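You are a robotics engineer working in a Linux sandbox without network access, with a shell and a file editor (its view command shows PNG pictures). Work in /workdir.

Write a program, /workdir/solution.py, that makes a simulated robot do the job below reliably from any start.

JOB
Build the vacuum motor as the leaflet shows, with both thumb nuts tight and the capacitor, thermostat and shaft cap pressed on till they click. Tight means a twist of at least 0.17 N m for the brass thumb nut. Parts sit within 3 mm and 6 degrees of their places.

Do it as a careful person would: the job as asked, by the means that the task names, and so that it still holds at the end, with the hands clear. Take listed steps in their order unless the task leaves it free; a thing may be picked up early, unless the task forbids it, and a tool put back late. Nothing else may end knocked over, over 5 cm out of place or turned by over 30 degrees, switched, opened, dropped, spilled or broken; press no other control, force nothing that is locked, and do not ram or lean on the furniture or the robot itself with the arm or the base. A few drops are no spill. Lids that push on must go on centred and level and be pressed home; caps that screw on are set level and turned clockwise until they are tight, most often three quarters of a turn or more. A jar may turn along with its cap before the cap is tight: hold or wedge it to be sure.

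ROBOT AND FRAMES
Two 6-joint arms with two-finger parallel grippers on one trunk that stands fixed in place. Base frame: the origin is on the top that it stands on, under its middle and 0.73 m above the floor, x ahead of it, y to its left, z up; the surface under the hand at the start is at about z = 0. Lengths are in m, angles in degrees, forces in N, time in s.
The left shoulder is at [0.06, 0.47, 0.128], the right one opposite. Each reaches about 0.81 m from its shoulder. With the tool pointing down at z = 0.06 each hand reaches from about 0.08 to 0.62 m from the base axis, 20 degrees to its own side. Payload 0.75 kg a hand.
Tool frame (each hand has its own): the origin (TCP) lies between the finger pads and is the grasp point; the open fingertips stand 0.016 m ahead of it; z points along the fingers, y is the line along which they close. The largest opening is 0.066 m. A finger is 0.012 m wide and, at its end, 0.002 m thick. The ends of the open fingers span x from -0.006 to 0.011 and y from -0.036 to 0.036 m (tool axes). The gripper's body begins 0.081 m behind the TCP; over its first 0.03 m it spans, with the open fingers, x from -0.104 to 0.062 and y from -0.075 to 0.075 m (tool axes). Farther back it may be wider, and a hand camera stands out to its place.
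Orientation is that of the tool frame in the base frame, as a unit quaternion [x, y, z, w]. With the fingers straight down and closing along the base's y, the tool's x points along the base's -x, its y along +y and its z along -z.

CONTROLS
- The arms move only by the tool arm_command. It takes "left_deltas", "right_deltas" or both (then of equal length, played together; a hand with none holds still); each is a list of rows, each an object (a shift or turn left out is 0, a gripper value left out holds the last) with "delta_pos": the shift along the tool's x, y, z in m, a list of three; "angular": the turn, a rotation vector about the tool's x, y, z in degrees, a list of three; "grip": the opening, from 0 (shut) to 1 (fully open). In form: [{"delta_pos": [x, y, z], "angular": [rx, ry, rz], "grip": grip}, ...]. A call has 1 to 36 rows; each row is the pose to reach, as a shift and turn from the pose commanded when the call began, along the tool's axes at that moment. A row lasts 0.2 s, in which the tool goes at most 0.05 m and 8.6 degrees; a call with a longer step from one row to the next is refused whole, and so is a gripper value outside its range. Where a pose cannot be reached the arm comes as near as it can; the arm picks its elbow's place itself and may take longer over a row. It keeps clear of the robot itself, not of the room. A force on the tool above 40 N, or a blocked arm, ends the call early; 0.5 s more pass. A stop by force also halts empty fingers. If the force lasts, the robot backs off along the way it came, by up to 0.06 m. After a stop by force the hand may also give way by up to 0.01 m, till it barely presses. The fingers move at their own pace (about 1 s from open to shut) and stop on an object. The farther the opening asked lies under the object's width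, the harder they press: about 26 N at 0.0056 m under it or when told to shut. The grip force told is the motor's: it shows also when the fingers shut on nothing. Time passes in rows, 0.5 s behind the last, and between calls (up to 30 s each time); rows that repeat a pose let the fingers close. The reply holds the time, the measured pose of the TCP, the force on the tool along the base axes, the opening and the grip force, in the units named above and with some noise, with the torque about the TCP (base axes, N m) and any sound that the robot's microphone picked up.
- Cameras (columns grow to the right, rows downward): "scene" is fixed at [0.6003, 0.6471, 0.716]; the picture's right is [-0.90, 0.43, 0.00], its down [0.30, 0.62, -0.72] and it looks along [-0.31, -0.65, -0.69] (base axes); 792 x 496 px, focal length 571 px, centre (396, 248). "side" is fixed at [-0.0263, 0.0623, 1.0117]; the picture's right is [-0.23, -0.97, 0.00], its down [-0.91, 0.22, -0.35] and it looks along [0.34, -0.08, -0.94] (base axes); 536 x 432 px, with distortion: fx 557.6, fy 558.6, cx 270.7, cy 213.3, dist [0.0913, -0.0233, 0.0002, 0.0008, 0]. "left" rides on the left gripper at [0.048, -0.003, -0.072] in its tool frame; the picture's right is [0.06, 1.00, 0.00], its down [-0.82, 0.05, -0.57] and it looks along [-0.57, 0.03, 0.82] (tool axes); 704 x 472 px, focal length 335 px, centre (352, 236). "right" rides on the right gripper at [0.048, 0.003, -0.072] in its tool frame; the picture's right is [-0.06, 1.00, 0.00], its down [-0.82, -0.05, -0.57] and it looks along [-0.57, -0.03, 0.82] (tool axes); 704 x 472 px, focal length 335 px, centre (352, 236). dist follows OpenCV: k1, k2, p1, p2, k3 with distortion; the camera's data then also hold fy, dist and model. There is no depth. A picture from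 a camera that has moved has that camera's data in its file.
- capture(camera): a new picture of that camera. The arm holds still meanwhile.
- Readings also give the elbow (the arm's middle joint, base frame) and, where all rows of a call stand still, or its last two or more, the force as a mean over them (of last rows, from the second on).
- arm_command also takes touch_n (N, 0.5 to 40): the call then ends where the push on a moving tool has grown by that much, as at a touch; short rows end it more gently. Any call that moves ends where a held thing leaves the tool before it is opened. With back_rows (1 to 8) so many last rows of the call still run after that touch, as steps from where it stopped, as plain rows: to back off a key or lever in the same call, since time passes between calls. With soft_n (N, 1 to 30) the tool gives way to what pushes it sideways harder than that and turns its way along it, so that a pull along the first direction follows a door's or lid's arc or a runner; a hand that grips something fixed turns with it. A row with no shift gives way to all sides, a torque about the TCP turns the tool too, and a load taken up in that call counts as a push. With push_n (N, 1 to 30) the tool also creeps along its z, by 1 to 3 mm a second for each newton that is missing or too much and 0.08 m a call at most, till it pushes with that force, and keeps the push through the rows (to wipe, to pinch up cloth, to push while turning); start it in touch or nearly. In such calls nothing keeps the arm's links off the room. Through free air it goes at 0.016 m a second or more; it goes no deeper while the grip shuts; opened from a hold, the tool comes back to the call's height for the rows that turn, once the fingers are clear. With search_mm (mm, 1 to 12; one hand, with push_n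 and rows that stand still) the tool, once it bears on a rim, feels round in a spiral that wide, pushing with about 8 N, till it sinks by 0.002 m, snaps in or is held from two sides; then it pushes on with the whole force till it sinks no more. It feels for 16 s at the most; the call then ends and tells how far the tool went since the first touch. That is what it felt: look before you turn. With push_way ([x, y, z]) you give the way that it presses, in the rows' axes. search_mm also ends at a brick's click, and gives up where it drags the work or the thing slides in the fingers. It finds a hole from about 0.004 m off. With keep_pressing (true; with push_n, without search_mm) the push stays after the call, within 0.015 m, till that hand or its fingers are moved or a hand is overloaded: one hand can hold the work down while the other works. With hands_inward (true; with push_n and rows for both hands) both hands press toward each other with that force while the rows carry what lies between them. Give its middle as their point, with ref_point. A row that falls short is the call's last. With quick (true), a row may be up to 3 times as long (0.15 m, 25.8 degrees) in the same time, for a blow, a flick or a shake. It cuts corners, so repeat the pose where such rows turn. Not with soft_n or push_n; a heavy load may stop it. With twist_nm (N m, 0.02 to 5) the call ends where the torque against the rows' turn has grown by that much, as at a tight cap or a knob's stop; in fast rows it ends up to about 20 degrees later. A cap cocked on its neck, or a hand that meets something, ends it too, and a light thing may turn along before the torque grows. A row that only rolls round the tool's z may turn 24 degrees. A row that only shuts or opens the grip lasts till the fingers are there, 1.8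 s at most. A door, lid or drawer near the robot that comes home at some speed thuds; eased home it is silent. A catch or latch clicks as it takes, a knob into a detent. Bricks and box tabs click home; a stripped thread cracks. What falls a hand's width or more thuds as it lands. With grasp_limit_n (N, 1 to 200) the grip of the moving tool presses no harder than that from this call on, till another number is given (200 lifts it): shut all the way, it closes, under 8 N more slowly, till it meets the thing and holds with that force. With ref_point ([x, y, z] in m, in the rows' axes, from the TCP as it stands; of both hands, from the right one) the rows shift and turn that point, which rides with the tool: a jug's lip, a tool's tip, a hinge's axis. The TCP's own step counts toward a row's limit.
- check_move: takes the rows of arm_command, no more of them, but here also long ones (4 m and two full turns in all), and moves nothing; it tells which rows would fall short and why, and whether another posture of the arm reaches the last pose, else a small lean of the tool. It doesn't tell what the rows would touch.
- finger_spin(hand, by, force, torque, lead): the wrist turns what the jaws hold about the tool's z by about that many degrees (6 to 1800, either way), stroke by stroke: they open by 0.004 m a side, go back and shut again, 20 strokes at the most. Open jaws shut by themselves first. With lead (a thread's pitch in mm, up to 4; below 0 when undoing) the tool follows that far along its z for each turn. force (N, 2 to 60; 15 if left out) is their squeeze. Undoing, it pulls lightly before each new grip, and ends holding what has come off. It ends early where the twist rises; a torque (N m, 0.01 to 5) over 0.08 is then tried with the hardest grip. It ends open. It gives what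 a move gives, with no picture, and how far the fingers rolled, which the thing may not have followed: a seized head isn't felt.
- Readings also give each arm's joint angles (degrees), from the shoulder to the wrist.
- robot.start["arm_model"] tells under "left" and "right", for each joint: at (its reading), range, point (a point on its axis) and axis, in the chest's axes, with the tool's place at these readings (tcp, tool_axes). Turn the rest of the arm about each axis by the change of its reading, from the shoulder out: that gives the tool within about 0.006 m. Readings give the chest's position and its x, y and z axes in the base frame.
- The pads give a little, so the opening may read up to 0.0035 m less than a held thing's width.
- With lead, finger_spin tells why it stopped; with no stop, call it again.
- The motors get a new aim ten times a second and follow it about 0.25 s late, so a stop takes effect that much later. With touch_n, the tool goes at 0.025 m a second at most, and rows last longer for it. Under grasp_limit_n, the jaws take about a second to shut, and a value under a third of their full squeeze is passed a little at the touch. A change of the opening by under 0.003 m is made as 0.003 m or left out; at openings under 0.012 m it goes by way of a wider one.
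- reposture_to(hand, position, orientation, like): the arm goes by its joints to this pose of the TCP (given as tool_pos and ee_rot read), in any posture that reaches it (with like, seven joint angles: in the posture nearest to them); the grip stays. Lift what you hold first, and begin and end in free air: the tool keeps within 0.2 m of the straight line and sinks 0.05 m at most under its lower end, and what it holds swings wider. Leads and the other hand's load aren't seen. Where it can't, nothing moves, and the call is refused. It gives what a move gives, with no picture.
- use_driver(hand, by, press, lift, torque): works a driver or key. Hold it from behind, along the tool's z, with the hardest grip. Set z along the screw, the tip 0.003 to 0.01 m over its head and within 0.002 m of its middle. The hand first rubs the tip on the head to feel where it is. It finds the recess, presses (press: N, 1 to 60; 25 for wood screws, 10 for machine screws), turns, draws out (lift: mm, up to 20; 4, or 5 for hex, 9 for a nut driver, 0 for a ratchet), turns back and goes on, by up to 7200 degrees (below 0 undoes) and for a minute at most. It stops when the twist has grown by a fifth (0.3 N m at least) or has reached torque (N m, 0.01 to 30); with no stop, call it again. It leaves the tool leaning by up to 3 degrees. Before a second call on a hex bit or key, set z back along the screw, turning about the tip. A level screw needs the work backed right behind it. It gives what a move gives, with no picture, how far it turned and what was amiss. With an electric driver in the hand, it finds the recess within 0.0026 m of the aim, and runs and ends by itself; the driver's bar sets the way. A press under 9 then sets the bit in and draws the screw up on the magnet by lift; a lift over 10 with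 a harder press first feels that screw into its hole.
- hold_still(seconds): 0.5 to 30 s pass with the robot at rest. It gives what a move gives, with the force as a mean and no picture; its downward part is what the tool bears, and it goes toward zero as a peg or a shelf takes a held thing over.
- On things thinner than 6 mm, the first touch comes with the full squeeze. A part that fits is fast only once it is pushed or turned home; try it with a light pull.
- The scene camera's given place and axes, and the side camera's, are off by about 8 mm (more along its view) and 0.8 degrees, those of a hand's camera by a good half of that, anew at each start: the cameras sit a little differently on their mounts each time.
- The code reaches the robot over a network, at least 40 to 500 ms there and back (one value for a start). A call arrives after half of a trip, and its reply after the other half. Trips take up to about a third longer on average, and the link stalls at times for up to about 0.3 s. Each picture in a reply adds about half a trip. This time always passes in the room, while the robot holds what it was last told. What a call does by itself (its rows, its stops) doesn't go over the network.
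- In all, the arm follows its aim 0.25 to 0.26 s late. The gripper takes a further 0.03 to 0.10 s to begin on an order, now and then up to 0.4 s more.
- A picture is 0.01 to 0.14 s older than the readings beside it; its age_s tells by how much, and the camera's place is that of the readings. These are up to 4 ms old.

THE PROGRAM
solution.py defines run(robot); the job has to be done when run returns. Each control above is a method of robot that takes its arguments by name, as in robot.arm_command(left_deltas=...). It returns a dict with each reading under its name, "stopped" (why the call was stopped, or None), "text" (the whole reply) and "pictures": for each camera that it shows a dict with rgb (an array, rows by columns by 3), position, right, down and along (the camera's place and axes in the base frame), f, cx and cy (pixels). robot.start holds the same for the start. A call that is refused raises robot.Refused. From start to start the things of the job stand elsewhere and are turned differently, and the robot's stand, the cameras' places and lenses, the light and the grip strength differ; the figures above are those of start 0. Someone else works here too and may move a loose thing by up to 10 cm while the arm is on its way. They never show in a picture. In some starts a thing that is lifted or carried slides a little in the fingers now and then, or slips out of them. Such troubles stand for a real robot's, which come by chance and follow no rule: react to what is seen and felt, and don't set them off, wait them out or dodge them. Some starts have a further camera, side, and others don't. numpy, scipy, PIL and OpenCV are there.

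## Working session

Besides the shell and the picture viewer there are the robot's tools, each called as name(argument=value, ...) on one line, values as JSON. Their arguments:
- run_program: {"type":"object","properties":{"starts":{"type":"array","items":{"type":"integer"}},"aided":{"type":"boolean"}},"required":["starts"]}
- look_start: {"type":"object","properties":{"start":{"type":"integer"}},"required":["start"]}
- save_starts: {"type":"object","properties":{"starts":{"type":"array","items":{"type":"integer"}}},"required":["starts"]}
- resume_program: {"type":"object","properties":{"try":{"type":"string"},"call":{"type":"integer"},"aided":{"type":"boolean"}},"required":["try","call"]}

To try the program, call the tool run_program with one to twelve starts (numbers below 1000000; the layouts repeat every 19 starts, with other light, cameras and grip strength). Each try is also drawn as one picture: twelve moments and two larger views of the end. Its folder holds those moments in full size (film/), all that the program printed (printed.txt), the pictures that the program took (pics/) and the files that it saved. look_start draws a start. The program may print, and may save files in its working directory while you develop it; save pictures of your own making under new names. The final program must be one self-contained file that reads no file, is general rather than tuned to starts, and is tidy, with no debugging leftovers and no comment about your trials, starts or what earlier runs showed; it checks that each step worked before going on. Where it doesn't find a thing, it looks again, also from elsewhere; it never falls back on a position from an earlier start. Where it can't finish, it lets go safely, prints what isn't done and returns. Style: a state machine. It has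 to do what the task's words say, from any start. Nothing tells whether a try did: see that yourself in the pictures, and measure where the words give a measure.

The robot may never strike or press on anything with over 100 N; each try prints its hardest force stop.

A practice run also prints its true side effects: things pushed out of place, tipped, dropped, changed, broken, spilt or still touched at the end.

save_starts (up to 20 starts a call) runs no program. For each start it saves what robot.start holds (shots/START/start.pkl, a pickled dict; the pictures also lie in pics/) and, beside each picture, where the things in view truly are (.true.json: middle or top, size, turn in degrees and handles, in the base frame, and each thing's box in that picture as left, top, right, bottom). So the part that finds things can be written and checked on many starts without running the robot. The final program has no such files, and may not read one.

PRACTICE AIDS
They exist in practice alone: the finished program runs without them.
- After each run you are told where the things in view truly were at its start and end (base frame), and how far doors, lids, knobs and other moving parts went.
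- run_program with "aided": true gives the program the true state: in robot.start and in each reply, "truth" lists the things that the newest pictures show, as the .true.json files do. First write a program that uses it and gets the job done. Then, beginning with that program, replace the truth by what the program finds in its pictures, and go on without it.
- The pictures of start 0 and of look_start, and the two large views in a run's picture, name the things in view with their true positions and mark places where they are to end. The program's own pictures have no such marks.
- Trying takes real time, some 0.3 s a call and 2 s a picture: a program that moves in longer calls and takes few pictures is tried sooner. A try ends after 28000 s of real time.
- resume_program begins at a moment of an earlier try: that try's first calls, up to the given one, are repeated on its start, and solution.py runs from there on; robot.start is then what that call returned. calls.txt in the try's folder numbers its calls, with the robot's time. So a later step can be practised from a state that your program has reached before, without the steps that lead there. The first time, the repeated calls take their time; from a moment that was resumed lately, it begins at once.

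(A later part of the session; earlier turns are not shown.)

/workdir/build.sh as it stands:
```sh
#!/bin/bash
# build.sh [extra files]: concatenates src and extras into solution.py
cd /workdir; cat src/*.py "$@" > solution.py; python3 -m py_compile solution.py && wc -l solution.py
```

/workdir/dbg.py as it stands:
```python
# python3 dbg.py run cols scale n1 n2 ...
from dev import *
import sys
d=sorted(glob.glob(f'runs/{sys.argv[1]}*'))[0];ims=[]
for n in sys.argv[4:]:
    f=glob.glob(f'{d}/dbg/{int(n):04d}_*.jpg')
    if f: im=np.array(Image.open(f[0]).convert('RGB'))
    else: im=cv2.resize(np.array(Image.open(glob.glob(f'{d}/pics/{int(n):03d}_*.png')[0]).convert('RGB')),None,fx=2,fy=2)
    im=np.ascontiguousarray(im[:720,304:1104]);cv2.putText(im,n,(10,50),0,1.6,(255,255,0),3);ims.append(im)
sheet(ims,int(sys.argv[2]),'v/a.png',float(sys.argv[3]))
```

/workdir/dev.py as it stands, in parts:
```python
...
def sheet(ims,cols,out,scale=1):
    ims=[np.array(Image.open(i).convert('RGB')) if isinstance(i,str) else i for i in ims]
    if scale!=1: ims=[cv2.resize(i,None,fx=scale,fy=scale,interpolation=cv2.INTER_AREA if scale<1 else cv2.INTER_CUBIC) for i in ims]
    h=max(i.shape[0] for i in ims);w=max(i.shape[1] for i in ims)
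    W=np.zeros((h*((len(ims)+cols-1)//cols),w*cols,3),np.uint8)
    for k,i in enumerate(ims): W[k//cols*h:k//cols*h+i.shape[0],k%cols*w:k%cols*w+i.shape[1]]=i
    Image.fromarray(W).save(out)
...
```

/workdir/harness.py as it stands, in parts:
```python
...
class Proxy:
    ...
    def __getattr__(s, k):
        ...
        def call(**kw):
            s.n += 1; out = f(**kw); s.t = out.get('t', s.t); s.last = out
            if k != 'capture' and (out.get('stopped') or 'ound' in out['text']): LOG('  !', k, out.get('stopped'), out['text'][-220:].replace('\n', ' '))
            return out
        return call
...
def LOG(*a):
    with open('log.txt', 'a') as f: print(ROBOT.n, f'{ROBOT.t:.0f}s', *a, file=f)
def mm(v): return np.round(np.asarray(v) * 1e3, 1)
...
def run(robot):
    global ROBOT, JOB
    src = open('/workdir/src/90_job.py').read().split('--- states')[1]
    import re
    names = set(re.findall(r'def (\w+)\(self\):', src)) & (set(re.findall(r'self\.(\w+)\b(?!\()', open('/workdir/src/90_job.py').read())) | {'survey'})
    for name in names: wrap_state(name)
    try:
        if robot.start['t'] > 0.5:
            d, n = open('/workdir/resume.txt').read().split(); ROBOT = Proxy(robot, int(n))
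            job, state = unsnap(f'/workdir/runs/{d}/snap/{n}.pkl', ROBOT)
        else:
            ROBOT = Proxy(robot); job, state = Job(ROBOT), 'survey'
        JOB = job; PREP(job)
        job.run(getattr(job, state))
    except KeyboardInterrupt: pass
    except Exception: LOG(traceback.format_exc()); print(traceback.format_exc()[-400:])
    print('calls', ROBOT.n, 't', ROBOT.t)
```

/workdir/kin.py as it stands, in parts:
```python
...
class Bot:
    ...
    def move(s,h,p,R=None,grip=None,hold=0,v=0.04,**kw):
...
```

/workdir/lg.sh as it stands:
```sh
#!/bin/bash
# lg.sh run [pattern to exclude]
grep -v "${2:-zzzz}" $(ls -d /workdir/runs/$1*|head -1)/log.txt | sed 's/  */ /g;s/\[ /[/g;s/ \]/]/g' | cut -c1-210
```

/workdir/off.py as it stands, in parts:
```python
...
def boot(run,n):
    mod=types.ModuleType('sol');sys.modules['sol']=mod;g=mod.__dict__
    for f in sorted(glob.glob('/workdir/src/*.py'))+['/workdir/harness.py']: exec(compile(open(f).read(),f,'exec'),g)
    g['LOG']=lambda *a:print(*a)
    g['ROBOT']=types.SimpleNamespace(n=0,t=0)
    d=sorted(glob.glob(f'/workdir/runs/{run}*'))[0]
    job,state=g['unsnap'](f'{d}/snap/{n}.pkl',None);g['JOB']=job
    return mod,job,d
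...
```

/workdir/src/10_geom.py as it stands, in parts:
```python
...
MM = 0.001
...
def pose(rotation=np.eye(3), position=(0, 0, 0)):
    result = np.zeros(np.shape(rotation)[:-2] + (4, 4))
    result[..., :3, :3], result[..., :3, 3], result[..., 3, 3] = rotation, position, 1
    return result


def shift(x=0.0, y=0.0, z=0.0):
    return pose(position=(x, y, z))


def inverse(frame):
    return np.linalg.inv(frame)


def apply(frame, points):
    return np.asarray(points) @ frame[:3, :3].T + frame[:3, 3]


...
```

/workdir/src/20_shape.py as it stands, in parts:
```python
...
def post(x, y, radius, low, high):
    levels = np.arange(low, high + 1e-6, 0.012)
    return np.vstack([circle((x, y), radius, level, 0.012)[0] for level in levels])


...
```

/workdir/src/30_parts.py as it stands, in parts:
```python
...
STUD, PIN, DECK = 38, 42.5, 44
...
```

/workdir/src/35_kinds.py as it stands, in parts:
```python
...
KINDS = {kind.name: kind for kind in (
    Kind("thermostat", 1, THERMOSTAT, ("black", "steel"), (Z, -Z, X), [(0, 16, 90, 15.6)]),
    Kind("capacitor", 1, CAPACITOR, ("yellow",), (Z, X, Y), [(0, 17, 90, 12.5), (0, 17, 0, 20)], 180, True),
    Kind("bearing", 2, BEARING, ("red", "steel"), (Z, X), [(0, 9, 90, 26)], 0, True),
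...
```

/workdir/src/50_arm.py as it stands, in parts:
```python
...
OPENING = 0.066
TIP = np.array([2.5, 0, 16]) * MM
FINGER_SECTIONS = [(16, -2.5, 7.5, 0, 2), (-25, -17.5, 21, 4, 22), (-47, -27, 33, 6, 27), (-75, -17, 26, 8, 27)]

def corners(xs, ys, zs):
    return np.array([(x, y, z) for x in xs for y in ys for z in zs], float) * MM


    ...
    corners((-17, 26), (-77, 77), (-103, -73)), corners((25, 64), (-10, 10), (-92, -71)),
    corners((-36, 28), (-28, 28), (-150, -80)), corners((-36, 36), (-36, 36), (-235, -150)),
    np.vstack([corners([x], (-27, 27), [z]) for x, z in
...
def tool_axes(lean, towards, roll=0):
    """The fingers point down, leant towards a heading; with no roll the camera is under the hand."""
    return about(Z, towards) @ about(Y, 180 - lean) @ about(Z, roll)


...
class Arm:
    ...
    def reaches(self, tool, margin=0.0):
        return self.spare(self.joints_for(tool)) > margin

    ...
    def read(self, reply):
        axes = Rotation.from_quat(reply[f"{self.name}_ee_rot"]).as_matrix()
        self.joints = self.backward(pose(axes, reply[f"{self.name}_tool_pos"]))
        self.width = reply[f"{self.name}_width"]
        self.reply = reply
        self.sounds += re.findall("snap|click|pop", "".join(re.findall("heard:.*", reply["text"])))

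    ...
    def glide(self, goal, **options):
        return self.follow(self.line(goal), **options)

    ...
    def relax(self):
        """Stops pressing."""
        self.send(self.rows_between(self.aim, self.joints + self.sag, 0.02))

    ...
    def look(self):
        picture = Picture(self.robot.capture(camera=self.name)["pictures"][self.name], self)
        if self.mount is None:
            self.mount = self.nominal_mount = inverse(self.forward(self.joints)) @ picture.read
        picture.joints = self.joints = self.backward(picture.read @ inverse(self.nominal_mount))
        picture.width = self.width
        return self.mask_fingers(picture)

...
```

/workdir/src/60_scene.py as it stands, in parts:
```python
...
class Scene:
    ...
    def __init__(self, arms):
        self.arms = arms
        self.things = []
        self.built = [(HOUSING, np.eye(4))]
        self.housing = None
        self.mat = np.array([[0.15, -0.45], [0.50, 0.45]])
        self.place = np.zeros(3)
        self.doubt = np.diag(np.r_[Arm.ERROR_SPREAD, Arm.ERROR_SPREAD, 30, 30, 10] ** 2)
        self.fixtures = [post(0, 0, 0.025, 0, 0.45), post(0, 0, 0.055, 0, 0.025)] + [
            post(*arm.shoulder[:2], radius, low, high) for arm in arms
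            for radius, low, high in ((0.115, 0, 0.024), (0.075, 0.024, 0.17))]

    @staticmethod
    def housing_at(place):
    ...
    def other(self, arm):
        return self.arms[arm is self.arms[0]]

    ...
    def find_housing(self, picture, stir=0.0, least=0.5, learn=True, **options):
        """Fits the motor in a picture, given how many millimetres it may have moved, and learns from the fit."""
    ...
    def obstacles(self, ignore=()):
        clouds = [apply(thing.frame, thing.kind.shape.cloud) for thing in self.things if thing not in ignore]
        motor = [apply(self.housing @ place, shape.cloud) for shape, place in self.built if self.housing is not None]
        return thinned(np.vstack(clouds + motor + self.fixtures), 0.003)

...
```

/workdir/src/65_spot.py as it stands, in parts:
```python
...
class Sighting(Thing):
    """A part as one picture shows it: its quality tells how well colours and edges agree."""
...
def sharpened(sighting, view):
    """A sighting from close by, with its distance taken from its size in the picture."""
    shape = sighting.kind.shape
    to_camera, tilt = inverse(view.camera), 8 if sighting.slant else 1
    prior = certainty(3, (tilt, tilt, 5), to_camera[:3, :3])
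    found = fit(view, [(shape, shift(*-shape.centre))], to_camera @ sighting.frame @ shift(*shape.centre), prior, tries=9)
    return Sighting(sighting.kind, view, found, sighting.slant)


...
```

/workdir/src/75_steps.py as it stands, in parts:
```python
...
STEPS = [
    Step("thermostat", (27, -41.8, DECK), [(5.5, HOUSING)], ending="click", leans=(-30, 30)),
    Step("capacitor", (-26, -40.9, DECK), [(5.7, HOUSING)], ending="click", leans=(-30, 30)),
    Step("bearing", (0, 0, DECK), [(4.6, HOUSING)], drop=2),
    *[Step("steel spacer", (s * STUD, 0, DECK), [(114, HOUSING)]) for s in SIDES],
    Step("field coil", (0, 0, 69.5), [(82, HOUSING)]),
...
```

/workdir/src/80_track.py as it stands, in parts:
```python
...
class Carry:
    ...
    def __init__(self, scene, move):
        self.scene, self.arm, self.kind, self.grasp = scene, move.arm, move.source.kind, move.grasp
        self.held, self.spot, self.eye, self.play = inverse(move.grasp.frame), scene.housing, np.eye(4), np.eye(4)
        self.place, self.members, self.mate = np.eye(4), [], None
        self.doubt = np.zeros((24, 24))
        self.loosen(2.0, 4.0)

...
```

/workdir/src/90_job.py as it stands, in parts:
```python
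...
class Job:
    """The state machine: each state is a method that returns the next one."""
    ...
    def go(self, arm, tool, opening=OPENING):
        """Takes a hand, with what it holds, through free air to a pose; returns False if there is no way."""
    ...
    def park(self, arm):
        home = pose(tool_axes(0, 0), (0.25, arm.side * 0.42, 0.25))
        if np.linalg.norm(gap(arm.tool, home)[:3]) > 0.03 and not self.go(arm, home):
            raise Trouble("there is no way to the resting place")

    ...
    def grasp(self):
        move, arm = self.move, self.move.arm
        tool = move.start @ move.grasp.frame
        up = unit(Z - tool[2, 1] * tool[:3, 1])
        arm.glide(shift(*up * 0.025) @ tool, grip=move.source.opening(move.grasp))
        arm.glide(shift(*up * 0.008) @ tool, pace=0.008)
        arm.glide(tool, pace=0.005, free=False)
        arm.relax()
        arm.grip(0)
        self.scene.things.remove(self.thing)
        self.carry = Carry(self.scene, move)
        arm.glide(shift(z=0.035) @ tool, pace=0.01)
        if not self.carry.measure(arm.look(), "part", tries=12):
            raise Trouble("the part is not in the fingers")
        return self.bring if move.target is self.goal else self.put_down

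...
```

```bash
cd /workdir && python3 - <<'EOF'
p='src/60_scene.py';s=open(p).read()
s=s.replace('''((0.115, 0, 0.024), (0.075, 0.024, 0.17))]
''','''((0.115, 0, 0.024), (0.075, 0.024, 0.17))]
        self.keep_out = [post(*arm.shoulder[:2], 0.105, 0.024, 0.19) for arm in arms]
''')
s=s.replace("clouds + motor + self.fixtures)","clouds + motor + self.fixtures + self.keep_out)")
open(p,'w').write(s)
p='src/50_arm.py';s=open(p).read()
s=s.replace("(-235, -150)","(-265, -150)")
open(p,'w').write(s)
p='src/65_spot.py';s=open(p).read()
s=s.replace("prior, tries=9)\n    return Sighting(sighting.kind","prior, slide=9, tries=9)\n    return Sighting(sighting.kind")
open(p,'w').write(s)
p='harness.py';s=open(p).read()
s=s.replace("""if k != 'capture' and (out.get('stopped') or 'ound' in out['text']): LOG('  !', k, out.get('stopped'), out['text'][-220:].replace('\\n', ' '))""",
"""odd = [l for l in out['text'].split('\\n') if not re.match(r't:|left_|right_|chest |(left|right) joints allow', l)]
            if k != 'capture' and (out.get('stopped') or odd): LOG('  !', k, out.get('stopped'), odd)""")
s=s.replace("    import re\n","")
open(p,'w').write(s)
EOF
cat > exp.py <<'EOF'
def choose(self):
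    sc=self.scene
    for a in self.arms:
        self.park(sc.other(a))
        if a is self.arms[0]: LOG('mount',[mm(b.mount[:3,3]-b.nominal_mount[:3,3]) for b in self.arms])
        for lean,op in((0,.02),(0,.06),(35,.02),(-30,.02)):
            P=apply(sc.housing,np.array([0,50 if lean<0 else -56,DECK])*MM)
            if op>.05 or lean==0: P=apply(sc.housing,np.array([0,42,DECK])*MM) if op>.05 else P
            ax=tool_axes(lean,0);T=pose(ax,P-ax@TIP)
            if not a.reaches(T) or not self.go(a,shift(z=.03)@T,op): LOG('skip');continue
            a.glide(shift(z=.010)@T,pace=.005)
            a.glide(shift(z=-.003)@T,pace=.002,free=False);a.relax()
            p=a.look();f=sc.find_housing(p,stir=1,learn=False,tries=9,least=.3)
            if f: H=inverse(a.mount@f.frame);LOG('TIP',a.name,lean,op,f'{f.score:.2f}','seen',mm(apply(H,corners((-2.5,7.5),(-op*500,op*500),(16,)))[:,2]-DECK*MM),'kin',mm(apply(inverse(sc.housing)@a.tool,corners((-2.5,7.5),(0,),(16,)))[:,2]-DECK*MM))
            a.glide(shift(z=.04)@T)
Job.choose=choose
EOF
./build.sh harness.py exp.py
```

```text
1959 solution.py
```

run_program(starts=[2,8,4])

```text
start 2: the program ran to its end; ended at 236 s after 95 calls; force stops 0; side effects: none; picture: runs/019_start2/film.png
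truly, at the start (base frame, m): motor housing middle [0.318, 0.085, 0.092], turned -90.0 degrees; ball bearing middle [0.28, 0.214, 0.018], turned -18.0 degrees; ball bearing middle [0.374, -0.283, 0.018], turned 163.0 degrees; long steel spacer middle [0.175, 0.339, 0.016], turned -57.0 degrees; short nylon spacer middle [0.258, -0.179, 0.022], turned 114.0 degrees; long steel spacer middle [0.233, 0.31, 0.028], turned 87.0 degrees; short nylon spacer middle [0.398, -0.225, 0.022], turned 7.0 degrees; field coil middle [0.365, 0.412, 0.03], turned -96.0 degrees; armature middle [0.359, -0.046, 0.031], turned -71.0 degrees; brush plate middle [0.458, 0.3, 0.029], turned -90.0 degrees; carbon brush middle [0.345, 0.279, 0.021], turned -30.0 degrees; carbon brush middle [0.428, -0.134, 0.021], turned -139.0 degrees; end bracket middle [0.471, 0.138, 0.019], turned -107.0 degrees; cooling fan middle [0.331, -0.159, 0.024], turned 30.0 degrees; brass thumb nut middle [0.225, -0.065, 0.023], turned -51.0 degrees; brass thumb nut middle [0.484, -0.182, 0.023], turned 90.0 degrees
truly, at the end (base frame, m): motor housing middle [0.318, 0.085, 0.092], turned -90.0 degrees; ball bearing middle [0.28, 0.214, 0.018], turned -18.0 degrees; ball bearing middle [0.374, -0.283, 0.018], turned 163.0 degrees; long steel spacer middle [0.175, 0.339, 0.016], turned -57.0 degrees; short nylon spacer middle [0.258, -0.179, 0.022], turned 114.0 degrees; long steel spacer middle [0.233, 0.31, 0.028], turned 87.0 degrees; short nylon spacer middle [0.398, -0.225, 0.022], turned 7.0 degrees; field coil middle [0.365, 0.412, 0.03], turned -96.0 degrees; armature middle [0.363, -0.057, 0.031], turned -71.0 degrees; brush plate middle [0.458, 0.3, 0.029], turned -90.0 degrees; carbon brush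 middle [0.345, 0.279, 0.021], turned -30.0 degrees; carbon brush middle [0.428, -0.134, 0.021], turned -139.0 degrees; end bracket middle [0.471, 0.138, 0.019], turned -107.0 degrees; cooling fan middle [0.331, -0.159, 0.024], turned 30.0 degrees; brass thumb nut middle [0.225, -0.065, 0.023], turned -51.0 degrees; brass thumb nut middle [0.484, -0.182, 0.023], turned 90.0 degrees
calls 95 t 236.2

start 8: the program ran to its end; ended at 195 s after 97 calls; force stops 0; side effects: none; picture: runs/019_start8/film.png
truly, at the start (base frame, m): motor housing middle [0.32, -0.01, 0.092], turned -90.0 degrees; ball bearing middle [0.206, 0.113, 0.013], turned 90.0 degrees; ball bearing middle [0.205, -0.082, 0.012], turned -47.0 degrees; long steel spacer middle [0.182, 0.215, 0.016], turned 180.0 degrees; short nylon spacer middle [0.227, -0.2, 0.022], turned -149.0 degrees; long steel spacer middle [0.241, 0.176, 0.028], turned -11.0 degrees; short nylon spacer middle [0.23, -0.245, 0.022], turned 134.0 degrees; field coil middle [0.356, 0.303, 0.03], turned 95.0 degrees; armature middle [0.371, 0.19, 0.03], turned -128.0 degrees; brush plate middle [0.46, 0.205, 0.029], turned -90.0 degrees; carbon brush middle [0.433, -0.172, 0.021], turned 179.0 degrees; carbon brush middle [0.404, -0.233, 0.021], turned -163.0 degrees; end bracket middle [0.478, -0.066, 0.019], turned -92.0 degrees; cooling fan middle [0.414, -0.348, 0.024], turned 105.0 degrees; brass thumb nut middle [0.206, 0.064, 0.012], turned 170.0 degrees; brass thumb nut middle [0.278, -0.239, 0.023], turned 54.0 degrees
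truly, at the end (base frame, m): motor housing middle [0.32, -0.01, 0.092], turned -90.0 degrees; ball bearing middle [0.206, 0.113, 0.013], turned 90.0 degrees; ball bearing middle [0.205, -0.082, 0.012], turned -47.0 degrees; long steel spacer middle [0.182, 0.215, 0.016], turned 180.0 degrees; short nylon spacer middle [0.227, -0.2, 0.022], turned -149.0 degrees; long steel spacer middle [0.241, 0.176, 0.028], turned -11.0 degrees; short nylon spacer middle [0.23, -0.245, 0.022], turned 134.0 degrees; field coil middle [0.356, 0.303, 0.03], turned 95.0 degrees; armature middle [0.371, 0.19, 0.03], turned -128.0 degrees; brush plate middle [0.46, 0.205, 0.029], turned -90.0 degrees; carbon brush middle [0.433, -0.172, 0.021], turned 179.0 degrees; carbon brush middle [0.404, -0.233, 0.021], turned -163.0 degrees; end bracket middle [0.478, -0.066, 0.019], turned -92.0 degrees; cooling fan middle [0.414, -0.348, 0.024], turned 105.0 degrees; brass thumb nut middle [0.206, 0.064, 0.012], turned 170.0 degrees; brass thumb nut middle [0.278, -0.239, 0.023], turned 54.0 degrees
calls 97 t 195.4

start 4: the program ran to its end; ended at 142 s after 71 calls; force stops 0; side effects: mo housing is still touched; picture: runs/019_start4/film.png
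truly, at the start (base frame, m): motor housing middle [0.317, -0.075, 0.092], turned -89.0 degrees; ball bearing middle [0.18, 0.054, 0.006], turned 131.0 degrees; ball bearing middle [0.244, -0.296, 0.018], turned -76.0 degrees; long steel spacer middle [0.21, 0.129, 0.028], turned -87.0 degrees; short nylon spacer middle [0.288, -0.255, 0.022], turned 29.0 degrees; long steel spacer middle [0.297, 0.211, 0.028], turned -84.0 degrees; short nylon spacer middle [0.349, -0.451, 0.022], turned -30.0 degrees; field coil middle [0.466, 0.26, 0.03], turned -49.0 degrees; armature middle [0.478, 0.014, 0.031], turned 6.0 degrees; brush plate middle [0.401, 0.144, 0.029], turned 90.0 degrees; carbon brush middle [0.454, -0.098, 0.021], turned -71.0 degrees; carbon brush middle [0.332, -0.233, 0.021], turned -146.0 degrees; end bracket middle [0.468, -0.188, 0.019], turned 94.0 degrees; cooling fan middle [0.323, -0.399, 0.024], turned -95.0 degrees; brass thumb nut middle [0.488, -0.401, 0.023], turned 27.0 degrees; brass thumb nut middle [0.339, -0.313, 0.023], turned -105.0 degrees
truly, at the end (base frame, m): motor housing middle [0.317, -0.075, 0.092], turned -89.0 degrees; ball bearing middle [0.18, 0.054, 0.006], turned 131.0 degrees; ball bearing middle [0.244, -0.296, 0.018], turned -76.0 degrees; long steel spacer middle [0.21, 0.129, 0.028], turned -87.0 degrees; short nylon spacer middle [0.288, -0.255, 0.022], turned 29.0 degrees; long steel spacer middle [0.297, 0.211, 0.028], turned -84.0 degrees; short nylon spacer middle [0.349, -0.451, 0.022], turned -30.0 degrees; field coil middle [0.466, 0.26, 0.03], turned -49.0 degrees; armature middle [0.49, 0.015, 0.031], turned 6.0 degrees; brush plate middle [0.401, 0.144, 0.029], turned 90.0 degrees; carbon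 brush middle [0.454, -0.098, 0.021], turned -71.0 degrees; carbon brush middle [0.332, -0.233, 0.021], turned -146.0 degrees; end bracket middle [0.468, -0.188, 0.019], turned 94.0 degrees; cooling fan middle [0.323, -0.399, 0.024], turned -95.0 degrees; brass thumb nut middle [0.488, -0.401, 0.023], turned 27.0 degrees; brass thumb nut middle [0.339, -0.313, 0.023], turned -105.0 degrees
^^^^^^^^^^^^^^^
  File "solution.py", line 1919, in glide
    out = _glide(a, goal, **o); g = gap(goal @ shift(*TIP), a.tool @ shift(*TIP))
  File "solution.py", line 856, in glide
    return self.follow(self.line(goal), **options)
                       ~~~~~~~~~^^^^^^
  File "solution.py", line 852, in line
    raise Trouble("the way is out of reach")
<run_path>.Trouble: the way is out of reach

calls 71 t 141.4
```

```bash
cd /workdir; grep -h 'TIP\|mount\|skip\|!\|Error' runs/019*/log.txt | cut -c1-200
```

```text
64 130s mount [array([-3.7,  2. , -0.3]), array([-3.5,  0.3, -0.9])]
69 170s TIP left 0 0.02 0.73 seen [1.4 1.3 1.4 1.3] kin [1.9 1.9]
75 185s TIP left 0 0.06 0.70 seen [3.  2.7 3.  2.6] kin [2.8 2.8]
81 200s TIP left 35 0.02 0.54 seen [7.6 7.6 1.8 1.7] kin [8.2 2.3]
87 215s TIP left -30 0.02 0.77 seen [2.1 1.9 7.2 6.9] kin [2.1 7.1]
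89 222s skip
89 222s skip
94 233s TIP right 35 0.02 0.55 seen [7.7 7.9 1.8 2. ] kin [8.3 2.5]
95 236s skip
66 100s mount [array([ 0.2,  3.1, -9.2]), array([3.9, 2.7, 1.6])]
71 141s TIP left 0 0.02 0.76 seen [2.1 1.7 2.  1.6] kin [1.9 1.8]
    out = _glide(a, goal, **o); g = gap(goal @ shift(*TIP), a.tool @ shift(*TIP))
66 100s mount [array([-7. , -0.5,  8.4]), array([ 3.8,  0.7, -4.3])]
71 140s TIP left 0 0.02 0.74 seen [1.3 1.3 1.3 1.2] kin [2. 2.]
72 142s skip
77 150s TIP left 35 0.02 0.53 seen [6.6 6.6 0.8 0.8] kin [7.6 1.8]
78 152s skip
84 167s TIP right 0 0.02 0.73 seen [6.6 6.9 6.5 6.9] kin [6.7 6.7]
90 180s TIP right 0 0.06 0.64 seen [4.3 4.3 4.3 4.2] kin [3.9 3.9]
96 194s TIP right 35 0.02 0.57 seen [7.5 7.6 1.7 1.7] kin [7.4 1.5]
97 195s skip
```

```bash
cd /workdir && ls runs/019_start4/film; python3 - <<'EOF'
from dev import *
fs=sorted(glob.glob('/workdir/runs/019_start4/film/*'))
print([Image.open(f).size for f in fs])
sheet(fs[:12],4,'/workdir/v/a.png',.5)
EOF
```

```text
00_0s.png
01_12s.png
02_18s.png
03_30s.png
04_38s.png
05_52s.png
06_57s.png
07_69s.png
08_75s.png
09_88s.png
10_96s.png
11_142s.png
[(640, 400), (640, 400), (640, 400), (640, 400), (640, 400), (640, 400), (640, 400), (640, 400), (640, 400), (640, 400), (640, 400), (640, 400)]
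```

View /workdir/v/a.png

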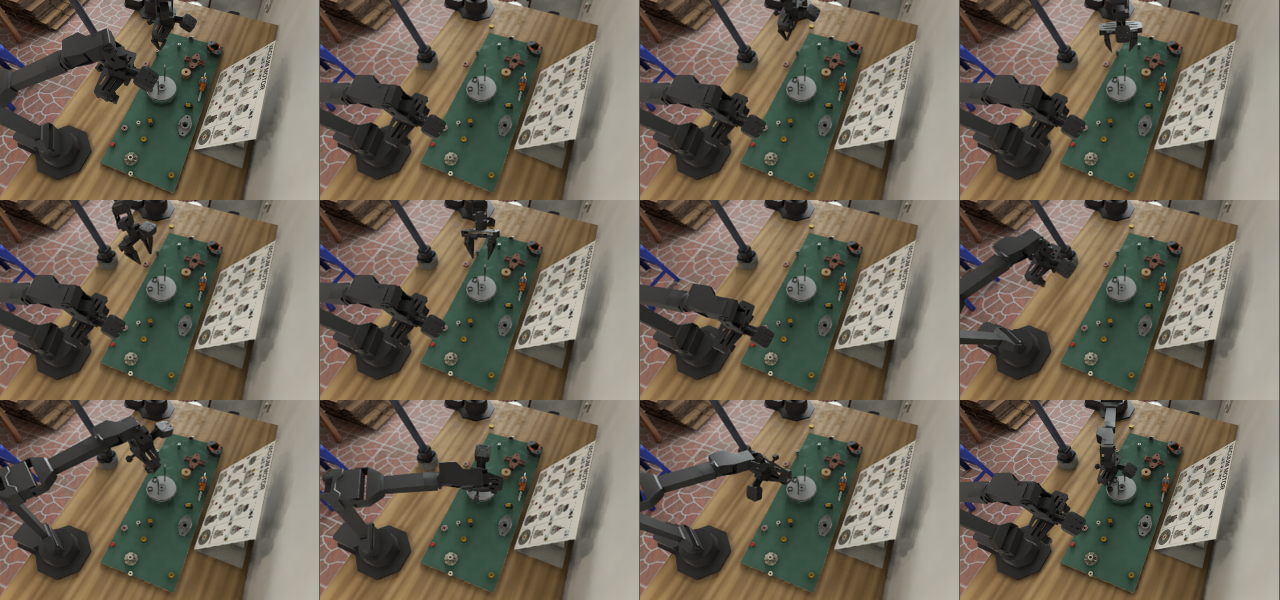

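```bash
cd /workdir && python3 - <<'EOF'
from dev import *
fs=sorted(glob.glob('/workdir/runs/019_start4/film/*'))
sheet([np.array(Image.open(f).convert('RGB'))[130:220,375:435] for f in fs],12,'/workdir/v/a.png',2)
EOF
```

```text
(no output)
```

View /workdir/v/a.png

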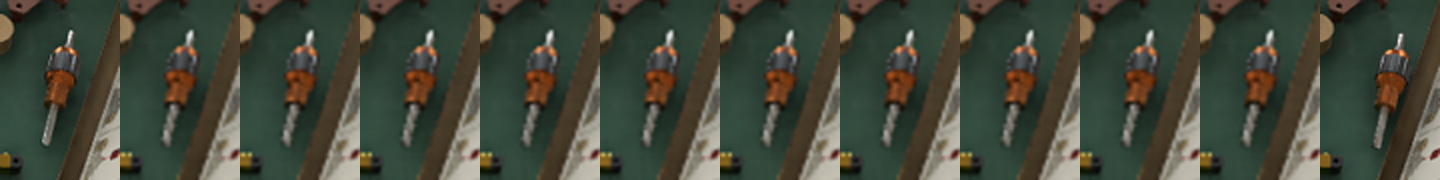

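```bash
cd /workdir && python3 - <<'EOF'
p='src/50_arm.py';s=open(p).read()
s=s.replace("TIP = np.array([2.5, 0, 16]) * MM","TIP = np.array([2.5, 0, 17]) * MM").replace("[(16, -2.5, 7.5, 0, 2),","[(17.6, -2.5, 7.5, 0, 2),")
open(p,'w').write(s)
p='src/35_kinds.py';s=open(p).read()
s=s.replace("[(0, 16, 90, 15.6)]","[(0, 18, 90, 15.6)]").replace("[(0, 17, 90, 12.5), (0, 17, 0, 20)]","[(0, 19, 90, 12.5), (0, 19, 0, 20)]")
open(p,'w').write(s)
EOF
cat > exp.py <<'EOF'
def STOP(job,name): return name=='choose' and len(job.todo)<=len(STEPS)-6
def PREP(job):
    for a in job.arms: a.sounds=[]
    job.scene.keep_out = [post(*arm.shoulder[:2], 0.105, 0.024, 0.19) for arm in job.arms]
EOF
./build.sh harness.py exp.py; echo "010_start2 64" > resume.txt
```

```text
1947 solution.py
```

resume_program(try="010_start2", call=64)

```text
start 2: the program ran to its end; ended at 150 s after 9 calls; force stops 0; side effects: mo thermostat is still touched; picture: runs/020_start2/film.png
truly, at the start (base frame, m): motor housing middle [0.318, 0.085, 0.092], turned -90.0 degrees; ball bearing middle [0.28, 0.214, 0.018], turned -18.0 degrees; ball bearing middle [0.374, -0.283, 0.018], turned 163.0 degrees; long steel spacer middle [0.175, 0.339, 0.016], turned -57.0 degrees; short nylon spacer middle [0.258, -0.179, 0.022], turned 114.0 degrees; long steel spacer middle [0.233, 0.31, 0.028], turned 87.0 degrees; short nylon spacer middle [0.398, -0.225, 0.022], turned 7.0 degrees; field coil middle [0.365, 0.412, 0.03], turned -96.0 degrees; armature middle [0.359, -0.046, 0.031], turned -71.0 degrees; brush plate middle [0.458, 0.3, 0.029], turned -90.0 degrees; carbon brush middle [0.345, 0.279, 0.021], turned -30.0 degrees; carbon brush middle [0.428, -0.134,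 0.021], turned -139.0 degrees; end bracket middle [0.471, 0.138, 0.019], turned -107.0 degrees; cooling fan middle [0.331, -0.159, 0.024], turned 30.0 degrees; brass thumb nut middle [0.225, -0.065, 0.023], turned -51.0 degrees; brass thumb nut middle [0.484, -0.182, 0.023], turned 90.0 degrees
truly, at the end (base frame, m): motor housing middle [0.318, 0.085, 0.092], turned -90.0 degrees; ball bearing middle [0.28, 0.214, 0.018], turned -18.0 degrees; ball bearing middle [0.374, -0.283, 0.018], turned 163.0 degrees; long steel spacer middle [0.175, 0.339, 0.016], turned -57.0 degrees; short nylon spacer middle [0.258, -0.179, 0.022], turned 114.0 degrees; long steel spacer middle [0.233, 0.31, 0.028], turned 87.0 degrees; short nylon spacer middle [0.398, -0.225, 0.022], turned 7.0 degrees; field coil middle [0.365, 0.412, 0.03], turned -96.0 degrees; armature middle [0.359, -0.046, 0.031], turned -71.0 degrees; brush plate middle [0.458, 0.3, 0.029], turned -90.0 degrees; carbon brush middle [0.345, 0.279, 0.021], turned -30.0 degrees; carbon brush middle [0.428, -0.134, 0.021], turned -139.0 degrees; end bracket middle [0.471, 0.138, 0.019], turned -107.0 degrees; cooling fan middle [0.331, -0.159, 0.024], turned 30.0 degrees; brass thumb nut middle [0.225, -0.065, 0.023], turned -51.0 degrees; brass thumb nut middle [0.484, -0.182, 0.023], turned 90.0 degrees
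st):
  File "solution.py", line 1940, in run
    job.run(getattr(job, state))
    ~~~~~~~^^^^^^^^^^^^^^^^^^^^^
  File "solution.py", line 1633, in run
    state = state()
  File "solution.py", line 1909, in g
    try: out = f(self)
               ~^^^^^^
  File "solution.py", line 1740, in grasp
    raise Trouble("the part is not in the fingers")
<run_path>.Trouble: the part is not in the fingers

calls 73 t 148.6
```

```bash
cd /workdir && ./lg.sh 020 ' fit ' | cut -c1-170
```

```text
64 0s CHOOSE thermostat cpu1
64 0s PLAN thermostat cpu1
64 0s move left lean 50 (0, 18, 90, 15.6) cost 3.9 [124. 0. 0.]
64 0s APPROACH thermostat cpu2
66 137s seen thermostat q1.56 at [185.9 253.8 5.9] was [186. 253.3 7.3] tilt 89
66 137s GRASP thermostat cpu3
67 140s glide l miss [0.1 -0.9 -1.] [-0.1 -0.1 0.2] F[0.1, -0.8, 3.7] M[0.26, -0.04, -0.04] w30.0 
68 142s glide l miss [-0.3 0.1 -0.9] [0.4 -0. 0.] F[0.4, -1.9, 4.2] M[0.22, 0.06, 0.11] w30.0 
69 143s glide l miss [0.1 -0.6 1.7] [-0.2 -0. -0.1] F[0.9, -5.4, 9.1] M[0.24, 0.2, 0.15] w30.0 
72 149s glide l miss [-0.1 -1.1 0.8] [-0.2 0.3 -0.4] F[-0.9, -0.6, -6.6] M[-0.25, -0.11, -0.12] w14.8 
73 149s TROUBLE the part is not in the fingers
73 149s Traceback (most recent call last):
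 File "solution.py", line 1940, in run
 job.run(getattr(job, state))
 ~~~~~~~^^^^^^^^^^^^^^^^^^^^^
 File "solution.py", line 1633, in run
 state = state()
 File "solution.py", line 1909, in g
 try: out = f(self)
 ~^^^^^^
 File "solution.py", line 1740, in grasp
 raise Trouble("the part is not in the fingers")
<run_path>.Trouble: the part is not in the fingers
```

```bash
cd /workdir && ./lg.sh 020 | grep fit; python3 dbg.py 020 2 0.7 66 73
```

```text
73 149s fit l n1 0.30 shown 0.70 d [0. 1. -2.]
```

View /workdir/v/a.png

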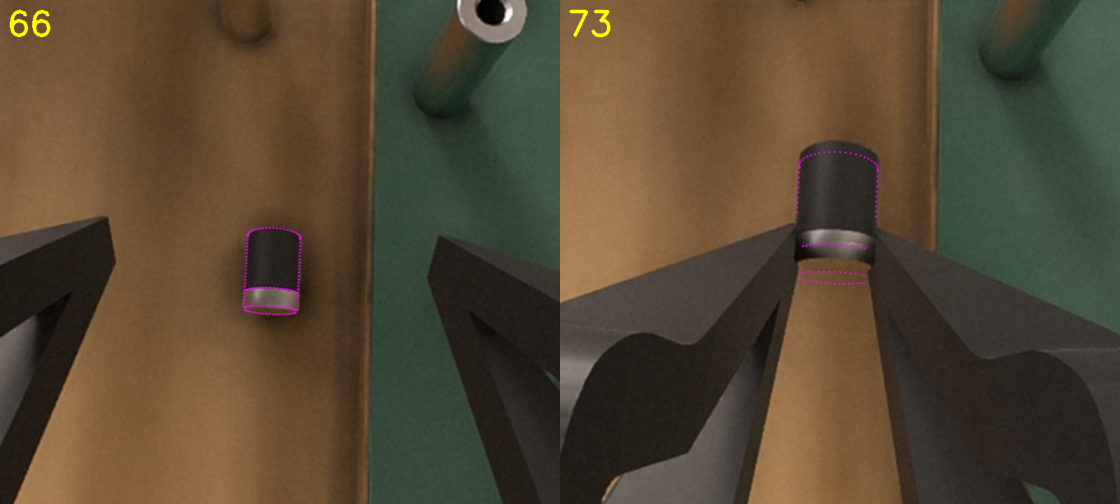

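```bash
cd /workdir && python3 - <<'EOF'
p='src/80_track.py';s=open(p).read()
s=s.replace("""        self.place, self.members, self.mate = np.eye(4), [], None
""","""        self.held[:3, 3] += apply(inverse(self.arm.tool) @ move.start @ move.grasp.frame, TIP) * [1, 0, 1] - TIP
        self.place, self.members, self.mate = np.eye(4), [], None
""")
open(p,'w').write(s)
p='src/90_job.py';s=open(p).read()
s=s.replace('''"part", tries=12)''','''"part", slide=20, tries=18)''')
open(p,'w').write(s)
EOF
./build.sh harness.py exp.py
```

```text
1948 solution.py
```

resume_program(try="010_start2", call=64)

```text
start 2: the program ran to its end; ended at 406 s after 118 calls; force stops 0; side effects: mo bearing is still touched; picture: runs/021_start2/film.png
truly, at the start (base frame, m): motor housing middle [0.318, 0.085, 0.092], turned -90.0 degrees; ball bearing middle [0.28, 0.214, 0.018], turned -18.0 degrees; ball bearing middle [0.374, -0.283, 0.018], turned 163.0 degrees; long steel spacer middle [0.175, 0.339, 0.016], turned -57.0 degrees; short nylon spacer middle [0.258, -0.179, 0.022], turned 114.0 degrees; long steel spacer middle [0.233, 0.31, 0.028], turned 87.0 degrees; short nylon spacer middle [0.398, -0.225, 0.022], turned 7.0 degrees; field coil middle [0.365, 0.412, 0.03], turned -96.0 degrees; armature middle [0.359, -0.046, 0.031], turned -71.0 degrees; brush plate middle [0.458, 0.3, 0.029], turned -90.0 degrees; carbon brush middle [0.345, 0.279, 0.021], turned -30.0 degrees; carbon brush middle [0.428, -0.134, 0.021], turned -139.0 degrees; end bracket middle [0.471, 0.138, 0.019], turned -107.0 degrees; cooling fan middle [0.331, -0.159, 0.024], turned 30.0 degrees; brass thumb nut middle [0.225, -0.065, 0.023], turned -51.0 degrees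; brass thumb nut middle [0.484, -0.182, 0.023], turned 90.0 degrees
truly, at the end (base frame, m): motor housing middle [0.317, 0.085, 0.092], turned -90.0 degrees; ball bearing middle [0.28, 0.212, 0.056], turned -18.0 degrees; ball bearing middle [0.374, -0.283, 0.018], turned 163.0 degrees; long steel spacer middle [0.175, 0.339, 0.016], turned -57.0 degrees; short nylon spacer middle [0.258, -0.179, 0.022], turned 114.0 degrees; long steel spacer middle [0.233, 0.31, 0.028], turned 87.0 degrees; short nylon spacer middle [0.398, -0.225, 0.022], turned 7.0 degrees; field coil middle [0.365, 0.412, 0.03], turned -96.0 degrees; armature middle [0.363, -0.058, 0.031], turned -71.0 degrees; brush plate middle [0.458, 0.3, 0.029], turned -90.0 degrees; carbon brush middle [0.345, 0.279, 0.021], turned -30.0 degrees; carbon brush middle [0.428, -0.134, 0.021], turned -139.0 degrees; end bracket middle [0.471, 0.138, 0.019], turned -107.0 degrees; cooling fan middle [0.331, -0.159, 0.024], turned 30.0 degrees; brass thumb nut middle [0.225, -0.065, 0.023], turned -51.0 degrees; brass thumb nut middle [0.484, -0.182, 0.023], turned 90.0 degrees
l last):
  File "solution.py", line 1941, in run
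    job.run(getattr(job, state))
    ~~~~~~~^^^^^^^^^^^^^^^^^^^^^
  File "solution.py", line 1634, in run
    state = state()
  File "solution.py", line 1910, in g
    try: out = f(self)
               ~^^^^^^
  File "solution.py", line 1773, in bring
    raise Trouble("there is no way to the motor")
<run_path>.Trouble: there is no way to the motor

calls 182 t 404.7
```

```bash
cd /workdir && ./lg.sh 021 ' fit ' | cut -c1-170
```

```text
64 0s CHOOSE thermostat cpu1
64 0s PLAN thermostat cpu1
64 0s move left lean 50 (0, 18, 90, 15.6) cost 3.9 [124. 0. 0.]
64 0s APPROACH thermostat cpu2
66 137s seen thermostat q1.58 at [186. 253.7 6.] was [186. 253.6 7.] tilt 89
66 137s GRASP thermostat cpu2
67 140s glide l miss [-0. -0.2 -0.3] [0.1 -0.1 0.2] F[0.1, -0.8, 3.8] M[0.23, 0.03, 0.06] w30.0 
68 142s glide l miss [-0.3 0. -1.5] [0.2 0. 0.] F[0.4, -1.9, 4.2] M[0.24, 0.04, 0.06] w30.0 
69 143s glide l miss [-0.1 -0.6 1.6] [0.2 0. 0.1] F[-0.3, -2.3, 10.3] M[0.2, 0.29, 0.24] w30.0 
72 148s glide l miss [0.3 -1.2 0.6] [0. 0.1 -0.3] F[-0.1, -0.9, -6.0] M[-0.2, -0.1, -0.09] w14.8 
73 148s PUT_DOWN thermostat cpu3
77 162s glide l miss [-1. 0.1 -0.8] [0. -0.1 -0.1] F[0.7, -0.9, 3.8] M[0.09, 0.09, -0.25] w14.8 
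78 163s glide l miss [-1.1 -1.4 3.8] [-0.3 0.1 -0.1] F[-0.2, 2.9, 9.6] M[0.03, 0.01, -0.11] w14.8 
81 168s glide l miss [-0.9 -1.2 -0.] [0.1 0.5 -0.3] F[-0.3, -1.4, -6.9] M[-0.09, -0.09, 0.24] w29.8 
81 168s PLAN thermostat cpu3
81 168s move left lean 10 (0, 18, 90, 15.6) cost 1.6 goal
81 168s APPROACH thermostat cpu3
83 176s seen thermostat q1.44 at [125.3 -1.6 10.3] was [125.2 -1.3 10.8] tilt 1
83 176s GRASP thermostat cpu4
84 180s glide l miss [-1. 1.7 -0.2] [0.3 0.1 -0.1] F[-0.4, -0.4, 3.1] M[0.28, -0.02, -0.02] w29.8 
85 182s glide l miss [-0.6 1.1 0.2] [0.1 -0.1 0.1] F[-0.1, -1.3, 3.6] M[0.21, 0.03, 0.03] w29.8 
86 183s glide l miss [0.4 -0.6 -1.4] [-0.4 0.2 0.] F[0.2, -2.5, 3.7] M[0.23, -0.12, -0.03] w29.8 
89 188s glide l miss [0.3 -0.9 -2.5] [-0.1 0.2 0.3] F[1.3, -1.8, -6.5] M[-0.24, 0.07, 0.04] w14.6 
90 188s BRING thermostat cpu4
92 203s INSERT thermostat cpu4
94 203s WATCH [-1. 0.8 16.3] [0.2 0.2 0.1] play [0. 0. 0.] [0. 0. 0.] held [-2.1 0.2 2.1] [0.7 0.3 -0.]
95 206s glide l miss [-0.7 1.1 -1.1] [0.6 0.2 0.2] off [-0.9 1.1 8.9] [0.6 0.3 0.3] F[0.3, 1.1, 3.5] M[0.2, 0.15, 0.04] w14.6 
97 206s WATCH [-1.3 0.8 8.5] [0.5 0.7 0.3] play [0. 0. 0.] [0. 0. 0.] held [-2.2 0.3 2.1] [0.8 0.7 -0.]
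98 210s glide l miss [-1. -1.2 -0.9] [-0.3 0.1 -0.] off [-0.8 -1.4 3.1] [-0.3 0.1 0.2] F[3.6, -7.2, 0.8] M[0.19, 0.18, 0.09] w14.6 
99 212s glide l miss [0.6 -0.4 1.1] [-0.3 -0.4 -0.1] off [0.7 -0.3 -2.9] [-0.2 -0.4 0.2] F[-0.1, -1.4, 4.0] M[0.21, 0.12, 0.05] w14.6 
99 212s LOWER thermostat cpu6
100 214s glide l miss [0.3 -0.3 2.3] [0. -0.3 -0.5] off [1.1 -0.5 -5.2] [0.1 -0.3 -0.4] F[-6.7, 12.3, 3.6] M[-0.1, -0.11, -0.09] w14.6 
101 216s press 12 off [1. -0.5 -5.4] [-0.1 -0.1 -0.4] F[2.1, -4.1, 12.6] M[0.17, 0.27, 0.1] w14.6 
102 218s ! arm_command None ['heard: snap']
102 218s press 17 off [1.1 0.1 -6.3] [-0. 0.2 -0.4] F[0.8, 0.9, 14.6] M[-0.08, 0.02, 0.01] w14.6 ['snap']
103 220s RELEASE thermostat cpu6
105 223s glide l miss [0.1 -0.4 -0.] [0.2 0. -0.7] F[0.9, -2.5, -6.0] M[-0.22, -0.16, -0.08] w22.6 ['snap']
107 223s CHOOSE capacitor cpu6
107 223s PLAN capacitor cpu6
107 223s move left lean 90 (0, 19, 0, 20) cost 2.3 [130. 10.4 6.2]
107 223s APPROACH capacitor cpu7
110 238s seen capacitor q1.70 at [242. 366.4 19.6] was [242.3 365.3 19.4] tilt 90
110 238s GRASP capacitor cpu8
111 240s glide l miss [0.9 0.4 0.6] [0. -0.1 0.2] F[0.8, -1.0, 4.5] M[0.08, 0.25, 0.05] w34.0 
112 242s glide l miss [0.7 -0.6 -0.3] [-0. -0.1 -0.1] F[0.7, 0.3, 3.9] M[0.11, 0.22, 0.04] w34.0 
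113 244s glide l miss [0.3 0. 0.4] [0.2 0.1 -0.1] F[0.7, -0.6, 4.8] M[0.08, 0.25, 0.04] w34.0 
116 249s glide l miss [1.3 -0.9 2.7] [-0.3 -0.2 -0.3] F[1.7, -1.5, -6.1] M[-0.08, -0.25, -0.06] w18.8 
117 249s PUT_DOWN capacitor cpu8
120 261s glide l miss [-1.5 2.3 -5.8] [1.2 0.3 0.1] F[1.9, -13.3, -3.3] M[0.21, 0.12, 0.07] w18.8 
121 262s glide l miss [1. -0.4 2.8] [-0.1 -0.2 -0.1] F[-0.1, -3.4, 9.0] M[0.47, 0.25, 0.07] w18.8 
124 268s glide l miss [1.2 -0.7 -0.1] [-0. -0.4 -0.3] F[0.1, -2.6, -7.1] M[-0.26, 0.04, 0.0] w33.8 
124 268s PLAN capacitor cpu8
124 268s move right lean 50 (0, 19, 0, 20) cost 5.3 [136. -0. 0.]
124 268s APPROACH capacitor cpu9
127 278s seen capacitor q1.65 at [136.4 0.3 6.] was [136.4 0.3 6.1] tilt 89
127 278s GRASP capacitor cpu10
128 281s glide r miss [1.5 -0.4 -1.4] [-0.1 0. -0.1] F[1.4, 2.0, 4.7] M[-0.13, 0.1, 0.22] w34.0 
129 283s glide r miss [-0.2 -0.1 -0.] [0. -0.1 -0.1] F[2.3, 2.1, 5.0] M[-0.09, 0.13, 0.18] w34.0 
130 285s glide r miss [-0.5 -0. -1.] [-0.1 -0.2 0.4] F[0.9, 1.7, 3.8] M[-0.15, 0.11, 0.22] w34.0 
133 290s glide r miss [-1.9 0.1 -1.2] [-0.4 0.4 0.4] F[-0.8, 0.7, -7.9] M[0.12, -0.13, -0.21] w18.8 
134 290s PUT_DOWN capacitor cpu10
138 307s glide r miss [-0.5 0.2 0.3] [0.3 0.3 0.1] F[2.0, 1.0, 3.4] M[-0.02, 0.07, 0.16] w18.8 
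139 309s glide r miss [-0.1 2. 4.3] [0.6 0.1 -0.4] F[1.7, -3.0, 10.2] M[0.11, 0.12, 0.21] w18.8 
142 314s glide r miss [-0.1 0.2 -0.8] [-0.1 0.2 -0.2] F[-1.4, -0.9, -7.2] M[0.06, -0.08, -0.16] w33.8 
142 314s PLAN capacitor cpu11
142 314s move left lean 10 (0, 19, 0, 20) cost 1.8 goal
142 314s APPROACH capacitor cpu11
145 326s seen capacitor q1.56 at [138. -1.6 11.3] was [137.9 -1.5 11.9] tilt 1
145 326s GRASP capacitor cpu11
146 329s glide l miss [1.4 1.3 -1.7] [0.4 0. 0.4] F[0.9, -0.2, 3.6] M[0.23, 0.1, 0.04] w33.8 
147 331s glide l miss [-0.7 -0.7 0.2] [-0.3 0.2 -0.1] F[1.0, -1.8, 3.8] M[0.22, -0.09, -0.03] w33.8 
148 332s glide l miss [0.5 0.3 -0.5] [0.1 -0. 0.1] F[0.1, -0.3, 4.7] M[0.18, 0.11, 0.07] w33.8 
151 338s glide l miss [0.2 0.6 -1.8] [0.5 -0. -0.1] F[0.7, -1.6, -6.7] M[-0.23, -0.11, -0.07] w18.8 
152 338s BRING capacitor cpu12
154 351s INSERT capacitor cpu12
156 351s WATCH [-1. -1.8 15.3] [2.7 0.5 0.] play [0. 0. 0.] [0. 0. 0.] held [0.1 0.2 0.8] [2.6 0. 0.1]
157 355s glide l miss [-2. -0.2 -1.] [0.1 0.1 -0.4] off [-0.2 2. 9.] [0.1 -0.1 -0.4] F[5.3, -11.4, -0.5] M[0.16, 0.21, 0.08] w18.8 
159 355s WATCH [-0. 2.4 9.3] [0.1 -0.1 -0.4] play [0. 0. 0.] [0. 0. 0.] held [0.1 0.4 1.1] [2.5 -0. 0.1]
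160 358s glide l miss [-0.4 0.5 0.8] [0.2 -0. -0.1] off [0.6 0.4 4.8] [-0. -0.2 -0.1] F[-0.4, -0.3, 4.2] M[0.19, 0.15, 0.13] w18.8 
161 360s glide l miss [0.8 0.2 0.] [-0.2 -0. 0.4] off [0.2 -0.8 -4.] [-0. 0.2 0.4] F[0.3, 0.4, 4.0] M[0.13, 0.17, 0.11] w18.8 
161 360s LOWER capacitor cpu13
162 361s glide l miss [-0. -0.5 1.8] [-0.1 -0.3 0.1] off [-0.3 -0.9 -5.9] [-0.3 0.1 0.1] F[0.5, -2.8, 11.8] M[0.37, 0.34, 0.14] w18.8 
163 364s press 12 off [-0.3 -0.8 -5.9] [-0.1 0.2 0.1] F[0.8, -1.6, 11.3] M[0.3, 0.07, 0.0] w18.8 
164 366s press 17 off [-0.2 -0.7 -6.] [0.3 0.2 0.3] F[1.4, -2.7, 16.4] M[-0.07, 0.08, -0.01] w18.8 
165 368s press 22 off [-0.1 -0.5 -6.1] [0.3 0.2 0.5] F[1.2, 0.2, 21.5] M[-0.09, 0.3, -0.01] w18.8 
166 370s press 27 off [0.3 -0.7 -6.4] [0.4 0.2 0.8] F[0.5, 0.0, 26.4] M[-0.22, 0.07, -0.08] w18.8 
167 372s press 32 off [0.4 -0.7 -6.9] [0.4 0.2 0.8] F[1.3, -3.0, 32.4] M[-0.14, 0.05, 0.03] w18.8 
168 374s RELEASE capacitor cpu13
170 377s glide l miss [0.5 -0.3 0.2] [0.1 -0.1 -0.3] F[0.4, -1.9, -5.4] M[-0.17, -0.15, -0.1] w26.8 
172 377s CHOOSE bearing cpu14
172 377s PLAN bearing cpu14
172 377s move left lean 40 (0, 9, 90, 26) cost 4.5 goal
172 377s APPROACH bearing cpu16
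175 393s seen bearing q1.74 at [279.3 213.5 18.6] was [279.5 213.5 18.4] tilt 0
175 393s GRASP bearing cpu17
176 396s glide l miss [-0.3 -1. 0.2] [-0.3 -0. -0.3] F[-1.3, -1.6, 5.0] M[0.12, 0.01, 0.2] w39.8 
177 398s glide l miss [0.1 0. -0.3] [-0.1 -0.2 -0.] F[-0.5, -1.2, 4.5] M[0.17, -0.07, 0.22] w39.8 
178 399s glide l miss [-0.1 -0.4 -0.] [0. 0.1 0.2] F[-0.5, -1.1, 5.0] M[0.13, -0.07, 0.24] w39.8 
181 405s glide l miss [0.4 -1.7 1.5] [-0.1 -0. -0.1] F[0.7, -0.7, -7.9] M[-0.15, 0.0, -0.23] w24.4 
182 405s BRING bearing cpu17
182 405s TROUBLE there is no way to the motor
182 405s Traceback (most recent call last):
 File "solution.py", line 1941, in run
 job.run(getattr(job, state))
 ~~~~~~~^^^^^^^^^^^^^^^^^^^^^
 File "solution.py", line 1634, in run
 state = state()
 File "solution.py", line 1910, in g
 try: out = f(self)
 ~^^^^^^
 File "solution.py", line 1773, in bring
 raise Trouble("there is no way to the motor")
<run_path>.Trouble: there is no way to the motor
```

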